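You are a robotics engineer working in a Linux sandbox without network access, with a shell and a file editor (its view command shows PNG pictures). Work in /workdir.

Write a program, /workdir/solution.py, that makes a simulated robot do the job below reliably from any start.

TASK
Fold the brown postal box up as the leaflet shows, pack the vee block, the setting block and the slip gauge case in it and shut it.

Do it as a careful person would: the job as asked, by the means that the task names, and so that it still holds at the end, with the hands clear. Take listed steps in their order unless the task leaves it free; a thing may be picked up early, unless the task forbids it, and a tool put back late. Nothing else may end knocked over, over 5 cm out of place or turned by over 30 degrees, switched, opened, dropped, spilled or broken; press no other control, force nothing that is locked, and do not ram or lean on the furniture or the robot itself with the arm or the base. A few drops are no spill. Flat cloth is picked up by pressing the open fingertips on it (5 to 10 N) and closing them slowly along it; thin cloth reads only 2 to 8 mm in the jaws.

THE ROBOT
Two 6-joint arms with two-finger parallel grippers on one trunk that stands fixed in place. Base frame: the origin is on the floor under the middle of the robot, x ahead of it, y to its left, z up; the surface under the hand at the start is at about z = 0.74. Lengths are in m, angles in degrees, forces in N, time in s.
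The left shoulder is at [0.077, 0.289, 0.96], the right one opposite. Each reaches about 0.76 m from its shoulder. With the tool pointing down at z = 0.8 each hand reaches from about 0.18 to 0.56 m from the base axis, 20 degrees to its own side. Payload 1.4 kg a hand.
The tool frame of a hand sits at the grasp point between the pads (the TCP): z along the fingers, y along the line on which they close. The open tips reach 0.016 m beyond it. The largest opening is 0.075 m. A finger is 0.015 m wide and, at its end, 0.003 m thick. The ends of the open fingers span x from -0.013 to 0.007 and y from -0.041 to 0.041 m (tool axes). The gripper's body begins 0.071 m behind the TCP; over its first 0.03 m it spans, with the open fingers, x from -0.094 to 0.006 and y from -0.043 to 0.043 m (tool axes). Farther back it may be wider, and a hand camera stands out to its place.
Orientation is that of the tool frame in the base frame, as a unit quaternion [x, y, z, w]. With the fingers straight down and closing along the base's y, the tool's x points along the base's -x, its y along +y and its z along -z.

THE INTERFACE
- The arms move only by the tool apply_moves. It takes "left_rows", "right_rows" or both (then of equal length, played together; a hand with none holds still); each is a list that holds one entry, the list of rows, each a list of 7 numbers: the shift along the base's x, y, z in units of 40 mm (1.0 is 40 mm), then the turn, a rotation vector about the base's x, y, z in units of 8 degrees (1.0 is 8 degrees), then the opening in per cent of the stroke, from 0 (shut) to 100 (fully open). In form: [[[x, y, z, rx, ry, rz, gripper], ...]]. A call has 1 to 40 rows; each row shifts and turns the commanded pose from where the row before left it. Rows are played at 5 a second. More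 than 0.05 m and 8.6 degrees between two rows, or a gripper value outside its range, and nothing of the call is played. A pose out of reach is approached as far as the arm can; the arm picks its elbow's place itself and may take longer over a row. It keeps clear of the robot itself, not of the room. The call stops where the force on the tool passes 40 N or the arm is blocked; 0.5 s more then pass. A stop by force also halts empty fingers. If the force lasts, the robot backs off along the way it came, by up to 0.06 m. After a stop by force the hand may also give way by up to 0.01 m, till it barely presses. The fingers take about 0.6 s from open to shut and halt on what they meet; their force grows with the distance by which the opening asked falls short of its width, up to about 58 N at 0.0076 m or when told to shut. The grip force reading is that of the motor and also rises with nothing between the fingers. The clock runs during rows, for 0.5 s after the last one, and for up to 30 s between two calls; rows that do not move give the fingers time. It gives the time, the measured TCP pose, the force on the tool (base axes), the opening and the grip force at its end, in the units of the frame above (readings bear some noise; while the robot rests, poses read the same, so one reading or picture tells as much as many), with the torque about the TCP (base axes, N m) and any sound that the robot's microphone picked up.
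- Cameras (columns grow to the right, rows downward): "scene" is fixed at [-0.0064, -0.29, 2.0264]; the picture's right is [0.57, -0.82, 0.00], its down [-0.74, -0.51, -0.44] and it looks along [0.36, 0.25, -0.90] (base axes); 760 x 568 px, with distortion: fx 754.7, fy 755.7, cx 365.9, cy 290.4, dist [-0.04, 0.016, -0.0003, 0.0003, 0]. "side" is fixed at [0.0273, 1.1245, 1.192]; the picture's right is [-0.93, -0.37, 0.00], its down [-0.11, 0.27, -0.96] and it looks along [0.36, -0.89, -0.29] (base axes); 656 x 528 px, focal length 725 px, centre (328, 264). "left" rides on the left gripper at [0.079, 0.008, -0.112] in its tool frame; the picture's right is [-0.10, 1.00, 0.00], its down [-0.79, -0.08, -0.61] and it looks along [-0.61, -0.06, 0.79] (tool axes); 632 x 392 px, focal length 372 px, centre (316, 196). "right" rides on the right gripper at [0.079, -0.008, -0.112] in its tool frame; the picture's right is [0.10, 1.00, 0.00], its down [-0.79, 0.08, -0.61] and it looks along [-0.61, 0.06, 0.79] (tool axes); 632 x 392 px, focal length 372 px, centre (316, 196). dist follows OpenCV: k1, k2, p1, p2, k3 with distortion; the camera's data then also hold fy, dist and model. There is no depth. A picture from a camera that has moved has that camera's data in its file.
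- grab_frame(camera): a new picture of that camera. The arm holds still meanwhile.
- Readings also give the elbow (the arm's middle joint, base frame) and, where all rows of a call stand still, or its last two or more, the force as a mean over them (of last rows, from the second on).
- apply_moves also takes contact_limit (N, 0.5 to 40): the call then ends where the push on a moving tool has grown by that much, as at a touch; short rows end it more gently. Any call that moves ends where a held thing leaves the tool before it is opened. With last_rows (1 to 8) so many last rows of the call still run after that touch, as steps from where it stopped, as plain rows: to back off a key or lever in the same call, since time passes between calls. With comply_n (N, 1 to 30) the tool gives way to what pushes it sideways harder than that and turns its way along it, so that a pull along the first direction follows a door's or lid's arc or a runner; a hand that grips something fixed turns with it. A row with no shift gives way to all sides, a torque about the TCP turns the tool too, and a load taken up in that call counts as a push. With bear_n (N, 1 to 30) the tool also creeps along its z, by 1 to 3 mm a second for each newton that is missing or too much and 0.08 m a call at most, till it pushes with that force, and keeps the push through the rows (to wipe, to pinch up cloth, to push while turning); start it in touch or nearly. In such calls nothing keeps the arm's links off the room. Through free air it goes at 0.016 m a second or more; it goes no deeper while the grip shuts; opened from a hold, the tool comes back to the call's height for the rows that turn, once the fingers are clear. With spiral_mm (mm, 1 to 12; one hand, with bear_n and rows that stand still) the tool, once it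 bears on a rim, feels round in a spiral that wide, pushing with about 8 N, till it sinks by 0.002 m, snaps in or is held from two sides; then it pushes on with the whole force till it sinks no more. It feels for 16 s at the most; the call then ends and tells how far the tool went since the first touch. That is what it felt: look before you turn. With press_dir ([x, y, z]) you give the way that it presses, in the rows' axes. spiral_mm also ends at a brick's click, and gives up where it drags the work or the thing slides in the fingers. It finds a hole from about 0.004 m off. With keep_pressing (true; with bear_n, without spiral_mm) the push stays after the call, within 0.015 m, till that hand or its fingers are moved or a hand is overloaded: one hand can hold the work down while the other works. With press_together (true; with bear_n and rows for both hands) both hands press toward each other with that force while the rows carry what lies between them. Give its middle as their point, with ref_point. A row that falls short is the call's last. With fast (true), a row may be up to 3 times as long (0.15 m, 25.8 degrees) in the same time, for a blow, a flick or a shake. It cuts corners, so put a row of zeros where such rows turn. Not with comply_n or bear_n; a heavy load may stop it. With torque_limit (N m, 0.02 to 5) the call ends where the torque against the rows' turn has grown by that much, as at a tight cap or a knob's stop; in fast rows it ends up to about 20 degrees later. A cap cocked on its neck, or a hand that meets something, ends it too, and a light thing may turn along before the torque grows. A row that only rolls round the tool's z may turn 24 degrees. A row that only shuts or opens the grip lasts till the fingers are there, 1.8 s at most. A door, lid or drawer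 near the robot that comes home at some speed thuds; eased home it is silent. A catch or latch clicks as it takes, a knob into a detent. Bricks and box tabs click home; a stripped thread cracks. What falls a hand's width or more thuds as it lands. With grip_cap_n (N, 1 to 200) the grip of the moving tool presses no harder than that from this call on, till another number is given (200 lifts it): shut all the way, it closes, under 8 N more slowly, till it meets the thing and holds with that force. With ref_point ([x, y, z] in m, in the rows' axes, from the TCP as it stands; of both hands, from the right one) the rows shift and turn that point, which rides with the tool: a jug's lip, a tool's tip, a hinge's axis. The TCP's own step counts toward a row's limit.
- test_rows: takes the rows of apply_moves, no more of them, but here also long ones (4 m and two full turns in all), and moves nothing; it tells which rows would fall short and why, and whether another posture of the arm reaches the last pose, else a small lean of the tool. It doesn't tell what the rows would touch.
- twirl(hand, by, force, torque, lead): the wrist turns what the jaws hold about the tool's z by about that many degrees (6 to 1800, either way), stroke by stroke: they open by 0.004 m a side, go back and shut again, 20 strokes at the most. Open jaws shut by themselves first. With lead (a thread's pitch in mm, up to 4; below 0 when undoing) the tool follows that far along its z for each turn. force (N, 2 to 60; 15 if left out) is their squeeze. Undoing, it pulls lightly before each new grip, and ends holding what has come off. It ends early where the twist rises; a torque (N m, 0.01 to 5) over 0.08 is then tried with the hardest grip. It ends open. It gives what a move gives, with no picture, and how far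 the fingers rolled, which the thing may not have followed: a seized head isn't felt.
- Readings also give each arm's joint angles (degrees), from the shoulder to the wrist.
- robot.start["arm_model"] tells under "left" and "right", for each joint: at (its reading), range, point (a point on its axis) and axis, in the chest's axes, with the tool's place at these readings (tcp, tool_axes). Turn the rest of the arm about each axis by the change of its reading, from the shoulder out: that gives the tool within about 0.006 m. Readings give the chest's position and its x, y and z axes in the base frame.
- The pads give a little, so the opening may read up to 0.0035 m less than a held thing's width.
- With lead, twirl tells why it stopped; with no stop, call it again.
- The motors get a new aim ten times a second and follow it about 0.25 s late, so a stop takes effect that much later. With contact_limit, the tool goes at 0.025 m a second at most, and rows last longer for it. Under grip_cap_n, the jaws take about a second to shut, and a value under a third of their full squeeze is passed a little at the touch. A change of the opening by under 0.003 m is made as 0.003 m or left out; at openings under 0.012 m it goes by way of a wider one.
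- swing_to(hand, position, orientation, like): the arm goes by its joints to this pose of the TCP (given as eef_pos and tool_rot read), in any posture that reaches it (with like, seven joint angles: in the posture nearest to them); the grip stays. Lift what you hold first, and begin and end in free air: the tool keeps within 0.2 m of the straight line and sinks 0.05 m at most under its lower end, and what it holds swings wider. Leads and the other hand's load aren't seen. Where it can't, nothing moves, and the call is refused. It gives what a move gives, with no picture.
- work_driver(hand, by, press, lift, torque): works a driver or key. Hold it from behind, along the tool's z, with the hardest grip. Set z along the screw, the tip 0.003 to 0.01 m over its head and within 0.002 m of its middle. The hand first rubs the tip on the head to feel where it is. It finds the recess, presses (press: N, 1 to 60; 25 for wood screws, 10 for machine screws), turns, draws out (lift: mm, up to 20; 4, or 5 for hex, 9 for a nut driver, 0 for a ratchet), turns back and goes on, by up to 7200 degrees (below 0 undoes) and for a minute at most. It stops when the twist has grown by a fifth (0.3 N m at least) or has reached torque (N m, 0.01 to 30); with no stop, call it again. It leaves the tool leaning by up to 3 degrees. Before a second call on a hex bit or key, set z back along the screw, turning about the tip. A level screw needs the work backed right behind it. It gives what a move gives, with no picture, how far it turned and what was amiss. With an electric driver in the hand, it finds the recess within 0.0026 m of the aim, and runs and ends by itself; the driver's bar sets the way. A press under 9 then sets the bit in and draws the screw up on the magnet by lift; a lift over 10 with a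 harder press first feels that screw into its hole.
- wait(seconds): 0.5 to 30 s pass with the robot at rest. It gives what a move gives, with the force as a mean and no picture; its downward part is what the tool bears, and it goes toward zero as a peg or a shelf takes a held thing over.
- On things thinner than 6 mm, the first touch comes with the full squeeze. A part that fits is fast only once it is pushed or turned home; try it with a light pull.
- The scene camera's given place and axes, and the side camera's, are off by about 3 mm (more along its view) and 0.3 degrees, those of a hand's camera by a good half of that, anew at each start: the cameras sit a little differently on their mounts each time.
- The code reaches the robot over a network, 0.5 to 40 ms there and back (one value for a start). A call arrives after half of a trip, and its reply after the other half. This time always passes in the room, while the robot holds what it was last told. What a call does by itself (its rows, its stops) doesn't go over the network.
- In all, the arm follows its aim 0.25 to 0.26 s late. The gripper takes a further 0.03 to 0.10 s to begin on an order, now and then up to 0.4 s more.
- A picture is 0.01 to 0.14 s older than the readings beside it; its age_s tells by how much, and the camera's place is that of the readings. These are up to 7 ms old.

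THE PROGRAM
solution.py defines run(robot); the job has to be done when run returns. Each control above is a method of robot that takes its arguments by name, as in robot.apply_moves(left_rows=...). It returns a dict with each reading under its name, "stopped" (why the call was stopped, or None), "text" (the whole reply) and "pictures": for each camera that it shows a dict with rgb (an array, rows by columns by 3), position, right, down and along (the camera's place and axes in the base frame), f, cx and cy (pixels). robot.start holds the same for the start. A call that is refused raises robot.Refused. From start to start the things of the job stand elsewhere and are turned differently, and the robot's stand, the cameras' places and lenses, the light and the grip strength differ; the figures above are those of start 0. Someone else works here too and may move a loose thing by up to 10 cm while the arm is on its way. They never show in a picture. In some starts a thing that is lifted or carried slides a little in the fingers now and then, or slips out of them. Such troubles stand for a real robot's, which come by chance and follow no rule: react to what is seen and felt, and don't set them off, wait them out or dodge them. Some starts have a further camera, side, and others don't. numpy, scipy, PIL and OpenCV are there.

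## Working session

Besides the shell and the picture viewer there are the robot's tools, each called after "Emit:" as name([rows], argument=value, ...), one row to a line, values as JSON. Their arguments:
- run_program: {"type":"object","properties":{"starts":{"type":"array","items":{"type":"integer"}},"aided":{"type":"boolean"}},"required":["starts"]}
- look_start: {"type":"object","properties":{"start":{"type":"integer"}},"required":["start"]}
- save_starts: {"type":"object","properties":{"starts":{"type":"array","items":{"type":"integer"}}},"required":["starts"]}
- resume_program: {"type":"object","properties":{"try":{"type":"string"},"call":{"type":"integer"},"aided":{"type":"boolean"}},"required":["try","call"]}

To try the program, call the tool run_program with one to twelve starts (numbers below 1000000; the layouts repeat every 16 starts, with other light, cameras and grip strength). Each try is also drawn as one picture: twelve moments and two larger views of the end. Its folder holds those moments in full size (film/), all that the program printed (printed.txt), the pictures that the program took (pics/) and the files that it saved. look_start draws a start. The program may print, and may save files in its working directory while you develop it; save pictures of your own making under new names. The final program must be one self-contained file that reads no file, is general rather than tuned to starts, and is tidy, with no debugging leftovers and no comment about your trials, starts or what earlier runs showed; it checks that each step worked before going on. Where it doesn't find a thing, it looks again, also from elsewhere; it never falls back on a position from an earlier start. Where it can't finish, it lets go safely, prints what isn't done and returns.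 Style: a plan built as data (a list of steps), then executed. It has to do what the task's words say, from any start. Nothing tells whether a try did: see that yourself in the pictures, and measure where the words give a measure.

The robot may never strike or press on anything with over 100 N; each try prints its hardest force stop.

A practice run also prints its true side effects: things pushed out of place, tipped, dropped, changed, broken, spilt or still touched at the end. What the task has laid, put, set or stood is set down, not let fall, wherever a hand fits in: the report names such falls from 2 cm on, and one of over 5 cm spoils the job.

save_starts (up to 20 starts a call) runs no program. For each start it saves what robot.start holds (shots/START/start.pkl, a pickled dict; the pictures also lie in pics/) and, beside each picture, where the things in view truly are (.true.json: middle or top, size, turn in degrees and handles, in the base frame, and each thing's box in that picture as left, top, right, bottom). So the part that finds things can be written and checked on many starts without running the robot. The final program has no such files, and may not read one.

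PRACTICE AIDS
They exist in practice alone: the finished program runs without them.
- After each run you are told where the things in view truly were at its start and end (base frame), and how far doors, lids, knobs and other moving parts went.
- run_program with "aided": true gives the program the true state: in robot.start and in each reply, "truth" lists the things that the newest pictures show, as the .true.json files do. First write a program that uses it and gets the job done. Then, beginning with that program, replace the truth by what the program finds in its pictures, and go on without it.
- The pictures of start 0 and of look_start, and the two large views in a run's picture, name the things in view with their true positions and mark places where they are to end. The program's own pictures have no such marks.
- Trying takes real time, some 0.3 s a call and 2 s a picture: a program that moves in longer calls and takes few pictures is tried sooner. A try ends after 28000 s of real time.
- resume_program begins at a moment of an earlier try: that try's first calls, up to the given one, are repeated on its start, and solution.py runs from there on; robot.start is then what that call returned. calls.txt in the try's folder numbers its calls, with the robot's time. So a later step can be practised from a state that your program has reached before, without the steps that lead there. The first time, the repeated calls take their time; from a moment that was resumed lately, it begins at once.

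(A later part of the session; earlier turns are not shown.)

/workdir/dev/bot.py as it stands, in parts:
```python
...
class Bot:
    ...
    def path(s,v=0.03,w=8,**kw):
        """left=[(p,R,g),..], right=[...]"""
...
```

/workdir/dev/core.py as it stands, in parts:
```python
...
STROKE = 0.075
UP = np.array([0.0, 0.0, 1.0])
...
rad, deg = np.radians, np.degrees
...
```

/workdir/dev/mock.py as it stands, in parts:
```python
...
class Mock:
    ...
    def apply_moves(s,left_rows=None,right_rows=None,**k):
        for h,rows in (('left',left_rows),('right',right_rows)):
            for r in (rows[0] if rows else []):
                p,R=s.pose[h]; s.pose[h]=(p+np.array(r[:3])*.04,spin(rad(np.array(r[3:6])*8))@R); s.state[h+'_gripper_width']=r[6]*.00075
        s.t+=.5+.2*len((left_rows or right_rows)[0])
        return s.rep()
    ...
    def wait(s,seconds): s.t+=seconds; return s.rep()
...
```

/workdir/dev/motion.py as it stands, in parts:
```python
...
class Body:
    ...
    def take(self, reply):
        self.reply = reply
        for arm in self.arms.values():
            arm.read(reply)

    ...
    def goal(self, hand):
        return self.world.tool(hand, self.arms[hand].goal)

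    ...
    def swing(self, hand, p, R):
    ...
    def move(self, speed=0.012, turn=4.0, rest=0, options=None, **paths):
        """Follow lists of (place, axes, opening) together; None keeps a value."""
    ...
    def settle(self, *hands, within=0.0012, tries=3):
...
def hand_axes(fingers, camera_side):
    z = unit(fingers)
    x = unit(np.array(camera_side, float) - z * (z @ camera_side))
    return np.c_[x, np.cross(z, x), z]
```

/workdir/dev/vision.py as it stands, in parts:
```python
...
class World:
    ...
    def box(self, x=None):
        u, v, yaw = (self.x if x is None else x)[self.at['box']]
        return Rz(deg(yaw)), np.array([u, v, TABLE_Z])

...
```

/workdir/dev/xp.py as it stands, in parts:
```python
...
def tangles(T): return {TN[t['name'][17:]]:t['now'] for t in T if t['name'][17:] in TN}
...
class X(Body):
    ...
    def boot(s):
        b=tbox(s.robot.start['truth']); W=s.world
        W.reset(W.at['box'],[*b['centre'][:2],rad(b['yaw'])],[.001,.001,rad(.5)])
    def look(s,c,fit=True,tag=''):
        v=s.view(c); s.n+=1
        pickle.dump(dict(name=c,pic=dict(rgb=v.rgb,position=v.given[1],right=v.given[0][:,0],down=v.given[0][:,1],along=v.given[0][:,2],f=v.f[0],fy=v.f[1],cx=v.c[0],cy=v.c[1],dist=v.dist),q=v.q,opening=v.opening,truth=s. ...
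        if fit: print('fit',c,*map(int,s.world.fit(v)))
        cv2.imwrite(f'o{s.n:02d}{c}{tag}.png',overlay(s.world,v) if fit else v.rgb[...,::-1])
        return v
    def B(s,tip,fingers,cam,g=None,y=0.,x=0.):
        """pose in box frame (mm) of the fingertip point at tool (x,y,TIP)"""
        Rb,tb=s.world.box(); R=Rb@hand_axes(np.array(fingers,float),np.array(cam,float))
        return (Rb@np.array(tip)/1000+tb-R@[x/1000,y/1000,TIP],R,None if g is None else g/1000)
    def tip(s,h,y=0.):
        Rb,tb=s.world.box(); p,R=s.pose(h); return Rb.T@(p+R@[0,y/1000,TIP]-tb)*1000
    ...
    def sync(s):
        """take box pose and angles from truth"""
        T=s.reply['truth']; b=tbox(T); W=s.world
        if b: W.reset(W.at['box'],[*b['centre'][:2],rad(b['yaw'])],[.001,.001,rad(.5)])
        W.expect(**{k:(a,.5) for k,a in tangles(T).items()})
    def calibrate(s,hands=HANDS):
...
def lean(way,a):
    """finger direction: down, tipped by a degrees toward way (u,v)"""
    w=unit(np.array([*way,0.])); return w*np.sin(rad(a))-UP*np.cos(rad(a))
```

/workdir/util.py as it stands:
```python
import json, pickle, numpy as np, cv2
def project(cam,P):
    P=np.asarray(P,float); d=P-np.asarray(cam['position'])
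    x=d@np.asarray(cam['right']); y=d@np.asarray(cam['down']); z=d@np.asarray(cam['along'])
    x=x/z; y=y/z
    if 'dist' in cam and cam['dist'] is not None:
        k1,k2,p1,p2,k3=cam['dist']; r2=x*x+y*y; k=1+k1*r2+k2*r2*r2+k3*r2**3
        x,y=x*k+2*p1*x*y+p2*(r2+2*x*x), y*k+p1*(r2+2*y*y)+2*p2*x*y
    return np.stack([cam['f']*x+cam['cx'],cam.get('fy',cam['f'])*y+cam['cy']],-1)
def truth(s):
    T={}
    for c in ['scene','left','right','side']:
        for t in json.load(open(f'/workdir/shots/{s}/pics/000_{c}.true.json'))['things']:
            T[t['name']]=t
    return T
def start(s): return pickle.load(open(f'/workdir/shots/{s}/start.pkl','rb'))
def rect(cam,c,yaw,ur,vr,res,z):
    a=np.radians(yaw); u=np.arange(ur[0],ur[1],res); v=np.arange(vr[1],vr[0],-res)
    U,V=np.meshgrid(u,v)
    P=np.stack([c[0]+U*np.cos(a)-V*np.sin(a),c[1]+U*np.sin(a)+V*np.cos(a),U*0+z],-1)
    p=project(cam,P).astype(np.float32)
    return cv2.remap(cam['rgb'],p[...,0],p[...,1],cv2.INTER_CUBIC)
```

```bash
cd /workdir
cat > solution.py <<'E'
import sys; sys.path.insert(0,'/workdir/dev')
from xp import *
def run(robot):
    b=X(robot); b.boot(); b.calibrate(('right','left'))
    hold=lambda z,u=20:b.B([u,0,z],lean((-1,0),20),(0,-1,0),0)
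    L=lambda u,z,a,g=40:b.B([u,0,z],lean((1,0),a),(0,-1,0),g,y=g/2)
    def st(t):
        g=b.arms['left'].opening*500
        print(t,'B',b.tip('left',g)[::2],'F',(b.world.box()[0].T@b.arms['left'].force)[::2],'H',b.tip('right')[::2],(b.world.box()[0].T@b.arms['right'].force)[::2],b.reply['left_finger_force'],end=' '); b.st('')
    b.move(left=[L(-130,120,20)],speed=.03); b.swing('right',*hold(120)[:2])
    for a in (12,25,40,55):
        b.sync()
        b.move(left=[L(-125,15,a)],right=[hold(15)],rest=2); b.settle('left','right')
        b.move(left=[L(-125,-8,a)],right=[hold(-18)],speed=.005,rest=1); st(f'--- lean {a}')
        for u in (8,-4,-16):
            b.move(right=[hold(-18,u)],speed=.003,rest=1); st(f'push {u}')
        if a==25: b.look('left',False)
        for z in (0,5,10,15):
            b.move(left=[L(-122,z,a)],speed=.003); st(f'up {z}')
        if tangles(b.reply['truth'])['side-']>5: break
        b.move(left=[L(-135,25,a)],right=[hold(-5,10),hold(25,10)])
    b.look('left',False); b.look('side',False)
E
python3 dev/mock.py 12
```

```text
mock ok 92.90000000000006 50
```

Emit:
run_program(starts=[12], aided=true)

```text
start 12: the program ran to its end; ended at 99 s after 69 calls; force stops 0; side effects: none; picture: runs/010_start12/film.png
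truly, at the start (base frame, m): brown postal box middle [0.358, 0.067, 0.741], turned -76.0 degrees; vee block middle [0.475, -0.219, 0.752], turned 118.0 degrees; brown postal box inside top [0.36, 0.067, 0.743], turned -76.0 degrees; setting block middle [0.633, -0.103, 0.75], turned 36.0 degrees; slip gauge case middle [0.507, -0.126, 0.751], turned 161.0 degrees; brown postal box left front ear middle [0.245, 0.141, 0.741], turned to 0.0 degrees (shut 90.0, open 0.0); brown postal box right front ear middle [0.295, -0.053, 0.741], turned to 0.0 degrees (shut 90.0, open 0.0); brown postal box front wall middle [0.27, 0.044, 0.741], turned to -0.0 degrees (shut 90.0, open 0.0); brown postal box wall top middle [0.249, 0.039, 0.741], turned to -0.0 degrees (shut 90.0, open 0.0); brown postal box inner wall middle [0.227, 0.033, 0.741], turned to 0.0 degrees (shut 90.0, open 0.0); brown postal box left side middle [0.333, 0.164, 0.741], turned to 0.0 degrees (shut 90.0, open 0.0); brown postal box right side middle [0.383, -0.031, 0.741], turned to 0.0 degrees (shut 90.0, open 0.0); brown postal box left back ear middle [0.421, 0.186, 0.741], turned to 0.0 degrees (shut 90.0, open 0.0); brown postal box back wall middle [0.446, 0.089, 0.741], turned to -0.0 degrees (shut 90.0, open 0.0); brown postal box right back ear middle [0.471, -0.008, 0.741], turned to 0.0 degrees (shut 90.0, open 0.0); brown postal box left lid wing middle [0.509, 0.2, 0.741], turned to 0.0 degrees (shut 90.0, open 0.0)
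truly, at the end (base frame, m): brown postal box middle [0.355, 0.102, 0.742], turned -74.0 degrees; vee block middle [0.475, -0.219, 0.752], turned 118.0 degrees; brown postal box inside top [0.357, 0.102, 0.743], turned -74.0 degrees; setting block middle [0.633, -0.103, 0.75], turned 36.0 degrees; slip gauge case middle [0.507, -0.126, 0.751], turned 161.0 degrees; brown postal box left side middle [0.327, 0.198, 0.742], turned to 0.5 degrees (shut 90.0, open 0.0); brown postal box right side middle [0.383, 0.005, 0.742], turned to 0.0 degrees (shut 90.0, open 0.0); brown postal box front wall middle [0.268, 0.076, 0.742], turned to 0.0 degrees (shut 90.0, open 0.0); brown postal box back wall middle [0.442, 0.127, 0.742], turned to -0.0 degrees (shut 90.0, open 0.0); brown postal box left back ear middle [0.413, 0.223, 0.742], turned to 0.0 degrees (shut 90.0, open 0.0); brown postal box left front ear middle [0.239, 0.172, 0.742], turned to 0.0 degrees (shut 90.0, open 0.0); brown postal box wall top middle [0.246, 0.07, 0.742], turned to -0.0 degrees (shut 90.0, open 0.0); brown postal box right front ear middle [0.295, -0.021, 0.742], turned to 0.0 degrees (shut 90.0, open 0.0); brown postal box right back ear middle [0.47, 0.031, 0.742], turned to 0.0 degrees (shut 90.0, open 0.0); brown postal box inner wall middle [0.225, 0.063, 0.742], turned to -0.0 degrees (shut 90.0, open 0.0); brown postal box lid middle [0.524, 0.151, 0.742], turned to -0.0 degrees (shut 90.0, open 0.0)
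truly, parts that move: brown postal box left front ear turns from 90 (shut) to 0 (open) degrees: 0 at the start, 0 to 0 on the way, 0 at the end; brown postal box right front ear turns from 90 (shut) to 0 (open) degrees: 0 at the start, 0 to 0 on the way, 0 at the end; brown postal box front wall turns from 90 (shut) to 0 (open) degrees: -0 at the start, -0 to -0 on the way, 0 at the end; brown postal box wall top turns from 90 (shut) to 0 (open) degrees: -0 at the start, -0 to -0 on the way, -0 at the end; brown postal box inner wall turns from 90 (shut) to 0 (open) degrees: 0 at the start, 0 to 0 on the way, -0 at the end; brown postal box left side turns from 90 (shut) to 0 (open) degrees: 0 at the start, 0 to 1.2 on the way, 0.5 at the end; brown postal box right side turns from 90 (shut) to 0 (open) degrees: 0 at the start, 0 to 0 on the way, 0 at the end; brown postal box left back ear turns from 90 (shut) to 0 (open) degrees: 0 at the start, 0 to 0 on the way, 0 at the end
 box [-11.   5.   1.] 0 t0 
up 10 B [-124.8    8.6] F [-1.9 -2.9] H [-5.3 -0.5] [ 7.3 10.3] 0.1  box [-16.   6.   1.] 0 t0 s-=1
up 15 B [-123.7   13.2] F [-0.4 -3.7] H [-6.3 -0.4] [6.7 8.8] 0.0  box [-17.   6.   1.] 0 t0 s-=1
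--- lean 25 B [-125.3    1. ] F [-3.9 14.9] H [20.6 -1. ] [ 2.4 10.2] 0.1  box [0. 0. 1.] 0 t0 s-=1
push 8 B [-125.4    1. ] F [-3.8 15.1] H [13.6 -0.6] [6.3 8.7] 0.1  box [-6.  3.  1.] 0 t0 s-=1
push -4 B [-125.5    0.9] F [-3.3 15. ] H [10.5 -0.6] [8.4 9.3] 0.1  box [-8.  2.  1.] 0 t0 s-=1
push -16 B [-125.5    1. ] F [-4.1 14.4] H [-2.4 -0.2] [7.9 9.1] 0.0  box [-8.  2.  1.] 0 t0 s-=1
up 0 B [-124.7    1.6] F [-3.5  0.2] H [-2.5 -0.2] [7.5 9.4] 0.3  box [-8.  2.  1.] 0 t0 s-=1
up 5 B [-125.4    2.4] F [-2.2 -3.1] H [-3.5 -0.1] [6.9 8.6] 0.3  box [-9.  2.  1.] 0 t0 s-=1
up 10 B [-123.6    8.3] F [-0.8 -3.6] H [-7.7  0. ] [6.3 9.5] 0.1  box [-13.   2.   2.] 0 t0 s-=1
up 15 B [-123.7   12.9] F [-0.6 -3.1] H [-9.2 -0.3] [7.1 8.2] 0.1  box [-14.   3.   1.] 0 t0 s-=1
--- lean 40 B [-123.7    1.5] F [-5.8 14.6] H [18.6 -0.9] [2.7 8.4] 0.1  box [0. 0. 1.] 0 t0 s-=1
push 8 B [-122.8    1.7] F [-4.6 12.5] H [11.  -0.4] [5.7 7.9] 0.1  box [-6.  3.  1.] 0 t0 s-=1
push -4 B [-122.8    1.7] F [-5.4 12.3] H [ 9.3 -0.2] [ 7.8 10.5] 0.0  box [-6.  3.  1.] 0 t0 s-=1
push -16 B [-122.6    1.6] F [-6.  11.9] H [-3.2 -0.3] [8.3 8.6] 0.0  box [-5.  3.  1.] 0 t0 s-=1
up 0 B [-122.2    2.1] F [-4.6  0.1] H [-3.2 -0.3] [8.4 9.1] 0.1  box [-5.  3.  1.] 0 t0 
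up 5 B [-122.6    3.2] F [-2.6 -4.2] H [-3.6 -0.2] [8.4 7.9] 0.1  box [-6.  3.  1.] 0 t0 
up 10 B [-121.3    8.5] F [-1.3 -3. ] H [-7.5  0. ] [7.5 8.6] 0.1  box [-9.  4.  1.] 0 t0 
up 15 B [-121.8   13.8] F [-1.4 -3.5] H [-7.4 -0.1] [7.1 8. ] 0.1  box [-9.  4.  1.] 0 t0 
--- lean 55 B [-122.2    2.5] F [-4.2 10.7] H [17.9 -0.7] [3.3 9.3] 0.1  box [-1. -1.  1.] 0 t0 
push 8 B [-121.8    2.1] F [-3.9  9.6] H [13.1 -0.3] [7.2 8.1] 0.1  box [-6.  2.  1.] 0 t0 
push -4 B [-121.8    2.1] F [-4.7  9.1] H [12.1 -0.3] [ 9.2 10.2] 0.1  box [-6.  2.  1.] 0 t0 
push -16 B [-121.6    2.1] F [-3.7  9. ] H [-2.1 -0.2] [8.4 8.9] 0.1  box [-6.  2.  1.] 0 t0 
up 0 B [-121.6    2.8] F [-3.3 -1.2] H [-2.2 -0.2] [9.1 9. ] 0.1  box [-6.  2.  1.] 0 t0 
up 5 B [-121.7    5.7] F [-1.5 -4.3] H [-4.1 -0.1] [6.4 8.4] 0.5  box [-7.  2.  1.] 0 t0 
up 10 B [-120.9   10.4] F [-2.3 -4.7] H [-7.4 -0.1] [6.4 7.2] 0.0  box [-10.   3.   1.] 0 t0 
up 15 B [-121.    15.1] F [-1.8 -4.1] H [-7.5 -0.1] [6.6 7.7] 0.2  box [-10.   3.   1.] 0 t0
```

```bash
cd /workdir
cat >> dev/xp.py <<'E'
def pry(b,h,hinge,n,L,cam,name,ths,cap=8,press=12,gap=5,log=True):
    """one-handed edge lift; hinge (u,v) mm, n outward unit, cam = camera side (u,v)"""
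    n=np.array([*n,0.]); hinge=np.array([*hinge,0.]); cam=np.array([*cam,0.])
    sy=-np.sign(hand_axes(-UP,cam)[:,1]@n)
    P=lambda s,z,roll,g,gc=None:b.B(hinge+n*s+UP*z,lean(n[:2],roll),cam,g if gc is None else gc,y=sy*g/2)
    def st(t):
        g=b.arms[h].opening*500; B=b.tip(h,-sy*g)-hinge; A=b.tip(h,sy*g)-hinge
        print(t,'B %.1f %.1f A %.1f %.1f'%(B@n,B[2],A@n,A[2]),'ff',b.reply[h+'_finger_force'],'Fz',b.arms[h].force[2],'T %.2f'%((b.world.box()[0].T@b.reply[h+'_wrist_torque'])@np.cross(n,UP)),end=' '); b.st('')
    s0=L+gap-75
    b.move(speed=.025,turn=7,**{h:[P(s0,70,-2.5,75)]}); b.move(rest=1,**{h:[P(s0,14,-2.5,75)]}); b.settle(h)
    b.move(speed=.004,rest=1,**{h:[P(s0,-press,-2.5,75)]})
    b.move(rest=4,options=dict(grip_cap_n=cap),**{h:[P(s0,-press,-2.5,75,0)]}); st('close')
    sA=(b.tip(h,sy*b.arms[h].opening*500)-hinge)@n; d=b.arms[h].opening*1000-L
    for th in ths:
        e=np.array([d+L*np.cos(rad(th)),L*np.sin(rad(th))-3]); roll=deg(np.arctan2(e[1],e[0])); g=np.linalg.norm(e)
        b.move(turn=2,**{h:[P(sA,-press,roll,g,0)]}); st(f'th {th} roll {roll:.0f} g {g:.0f}/{b.arms[h].opening*1000:.0f}')
        if b.arms[h].opening*1000<g-15: break
    b.move(rest=3,**{h:[(None,None,STROKE)]})
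    b.move(**{h:[(b.goal(h)[0]+[0,0,.08],None,None)]}); b.st('released')
E
cat > solution.py <<'E'
import sys; sys.path.insert(0,'/workdir/dev')
from xp import *
def run(robot):
    b=X(robot); b.boot(); b.calibrate(('left',))
    b.look('scene',False)
    pry(b,'left',(-81.5,0),(-1,0),38.2,(0,-1),'side-',(4,8,12,16,20,25,30,40,50),cap=14,press=28); b.sync()
    b.look('scene',False)
    pry(b,'left',(-98,68.1),(0,1),47.2,(-1,0),'back ear-',(5,10,15,20,30,40,50,60),cap=8,press=14); b.sync()
    b.take(robot.wait(seconds=10)); b.st('10s')
    b.look('left',False); b.look('side',False)
E
sed -i "s/s.state\[h+'_gripper_width'\]=r\[6\]\*.00075/s.state[h+'_gripper_width']=r[6]*.00075 if r[6]>0 or not s.cap else .06/; s/        for h,rows in ((/        s.cap=k.get('grip_cap_n',getattr(s,'cap',None))\n        for h,rows in ((/" dev/mock.py; python3 dev/mock.py 12
```

```text
mock ok 66.09999999999997 34
```

Emit:
run_program(starts=[12], aided=true)

```text
start 12: the program ran to its end; ended at 74 s after 38 calls; force stops 0; side effects: none; picture: runs/011_start12/film.png
truly, at the start (base frame, m): brown postal box middle [0.358, 0.067, 0.741], turned -76.0 degrees; vee block middle [0.475, -0.219, 0.752], turned 118.0 degrees; brown postal box inside top [0.36, 0.067, 0.743], turned -76.0 degrees; setting block middle [0.633, -0.103, 0.75], turned 36.0 degrees; slip gauge case middle [0.507, -0.126, 0.751], turned 161.0 degrees; brown postal box left front ear middle [0.245, 0.141, 0.741], turned to 0.0 degrees (shut 90.0, open 0.0); brown postal box right front ear middle [0.295, -0.053, 0.741], turned to 0.0 degrees (shut 90.0, open 0.0); brown postal box front wall middle [0.27, 0.044, 0.741], turned to -0.0 degrees (shut 90.0, open 0.0); brown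 postal box wall top middle [0.249, 0.039, 0.741], turned to -0.0 degrees (shut 90.0, open 0.0); brown postal box inner wall middle [0.227, 0.033, 0.741], turned to 0.0 degrees (shut 90.0, open 0.0); brown postal box left side middle [0.333, 0.164, 0.741], turned to 0.0 degrees (shut 90.0, open 0.0); brown postal box right side middle [0.383, -0.031, 0.741], turned to 0.0 degrees (shut 90.0, open 0.0); brown postal box left back ear middle [0.421, 0.186, 0.741], turned to 0.0 degrees (shut 90.0, open 0.0); brown postal box back wall middle [0.446, 0.089, 0.741], turned to -0.0 degrees (shut 90.0, open 0.0); brown postal box right back ear middle [0.471, -0.008, 0.741], turned to 0.0 degrees (shut 90.0, open 0.0); brown postal box left lid wing middle [0.509, 0.2, 0.741], turned to 0.0 degrees (shut 90.0, open 0.0)
truly, at the end (base frame, m): brown postal box middle [0.357, 0.071, 0.742], turned -75.0 degrees; vee block middle [0.475, -0.219, 0.752], turned 118.0 degrees; brown postal box inside top [0.358, 0.071, 0.743], turned -75.0 degrees; setting block middle [0.633, -0.103, 0.75], turned 36.0 degrees; slip gauge case middle [0.507, -0.126, 0.751], turned 161.0 degrees; brown postal box left back ear middle [0.418, 0.191, 0.744], turned to 0.2 degrees (shut 90.0, open 0.0); brown postal box left side middle [0.331, 0.168, 0.744], turned to 7.4 degrees (shut 90.0, open 0.0); brown postal box left lid wing middle [0.506, 0.205, 0.742], turned to 0.3 degrees (shut 90.0, open 0.0); brown postal box back wall middle [0.444, 0.094, 0.742], turned to -0.0 degrees (shut 90.0, open 0.0); brown postal box lid middle [0.527, 0.117, 0.742], turned to 0.0 degrees (shut 90.0, open 0.0); brown postal box left front ear middle [0.242, 0.144, 0.744], turned to 0.0 degrees (shut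 90.0, open 0.0); brown postal box right back ear middle [0.47, -0.003, 0.742], turned to 0.2 degrees (shut 90.0, open 0.0); brown postal box lid flap middle [0.605, 0.138, 0.742], turned to 0.0 degrees (shut 90.0, open 0.0); brown postal box front wall middle [0.269, 0.047, 0.742], turned to 0.2 degrees (shut 90.0, open 0.0); brown postal box right lid wing middle [0.553, 0.029, 0.742], turned to 0.0 degrees (shut 90.0, open 0.0); brown postal box right side middle [0.383, -0.026, 0.742], turned to 0.0 degrees (shut 90.0, open 0.0)
truly, parts that move: brown postal box left front ear turns from 90 (shut) to 0 (open) degrees: 0 at the start, 0 to 0 on the way, 0 at the end; brown postal box right front ear turns from 90 (shut) to 0 (open) degrees: 0 at the start, 0 to 0 on the way, 0 at the end; brown postal box front wall turns from 90 (shut) to 0 (open) degrees: -0 at the start, -0 to 0.2 on the way, 0.2 at the end; brown postal box wall top turns from 90 (shut) to 0 (open) degrees: -0 at the start, -0 to -0 on the way, 0 at the end; brown postal box inner wall turns from 90 (shut) to 0 (open) degrees: 0 at the start, 0 to 0 on the way, -0 at the end; brown postal box left side turns from 90 (shut) to 0 (open) degrees: 0 at the start, 0 to 27.9 on the way, 7.4 at the end; brown postal box right side turns from 90 (shut) to 0 (open) degrees: 0 at the start, 0 to 0 on the way, 0 at the end; brown postal box left back ear turns from 90 (shut) to 0 (open) degrees: 0 at the start, 0 to 5.7 on the way, 0.2 at the end
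fit left 191 259
fit left 173 240
fit left 141 203
left offsets [ 0.7 -0.8  0.5 -0.5  1.3  0.8  0.   0.   0.  -0.5  0.   0. ]
close B 42.4 0.9 A -22.8 2.8 ff 8.6 Fz 27.6 T -0.08  box [-5. -0.  1.] 0 t0 
th 4 roll -0 g 65/65 B 41.9 2.0 A -23.1 3.1 ff 16.5 Fz 25.7 T -0.83  box [-5. -0.  1.] 0 t0 s-=1
th 8 roll 2 g 65/65 B 41.9 4.2 A -23.0 3.4 ff 15.9 Fz 23.5 T -0.92  box [-5. -0.  1.] 0 t0 s-=4
th 12 roll 4 g 65/65 B 41.4 6.7 A -23.2 3.5 ff 15.4 Fz 23.3 T -0.95  box [-5. -0.  1.] 0 t0 s-=8
th 16 roll 7 g 64/64 B 41.1 10.4 A -22.9 4.1 ff 13.5 Fz 21.9 T -0.97  box [-5. -0.  1.] 0 t0 s-=13
th 20 roll 9 g 64/64 B 40.6 13.4 A -22.9 4.3 ff 11.6 Fz 21.6 T -0.94  box [-5. -0.  1.] 0 t0 s-=17
th 25 roll 12 g 63/64 B 39.6 17.6 A -22.6 4.8 ff 7.0 Fz 20.8 T -0.95  box [-4. -0.  1.] 0 t0 s-=23
th 30 roll 15 g 62/60 B 38.2 21.0 A -20.0 5.3 ff 8.6 Fz 20.4 T -0.78  box [-4. -0.  1.] 0 t0 s-=28
th 40 roll 21 g 60/41 B 21.2 21.2 A -17.0 6.5 ff 0.1 Fz 17.4 T -0.41  box [-6.  0.  1.] 0 t0 s-=9
released box [-5.  1.  2.] 0 t0 s-=9
close B 47.2 1.6 A -20.9 5.1 ff 6.8 Fz 15.3 T -0.49  box [-1.  1.  8.] 0 t5 s-=5 bk=2
th 5 roll 1 g 68/68 B 46.8 6.4 A -21.2 5.6 ff 5.4 Fz 8.5 T -0.45  box [-1.  1.  8.] 0 t5 be-=6 s-=5 bk=2
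th 10 roll 4 g 68/50 B 38.1 9.2 A -11.5 5.0 ff 0.0 Fz 7.0 T -0.24  box [-1.  1.  8.] 0 t4 s-=4 bk=1
released box [ 1. -1.  2.] 1 t0 s-=7
10s box [0. 0. 2.] 0 t0 s-=7
```

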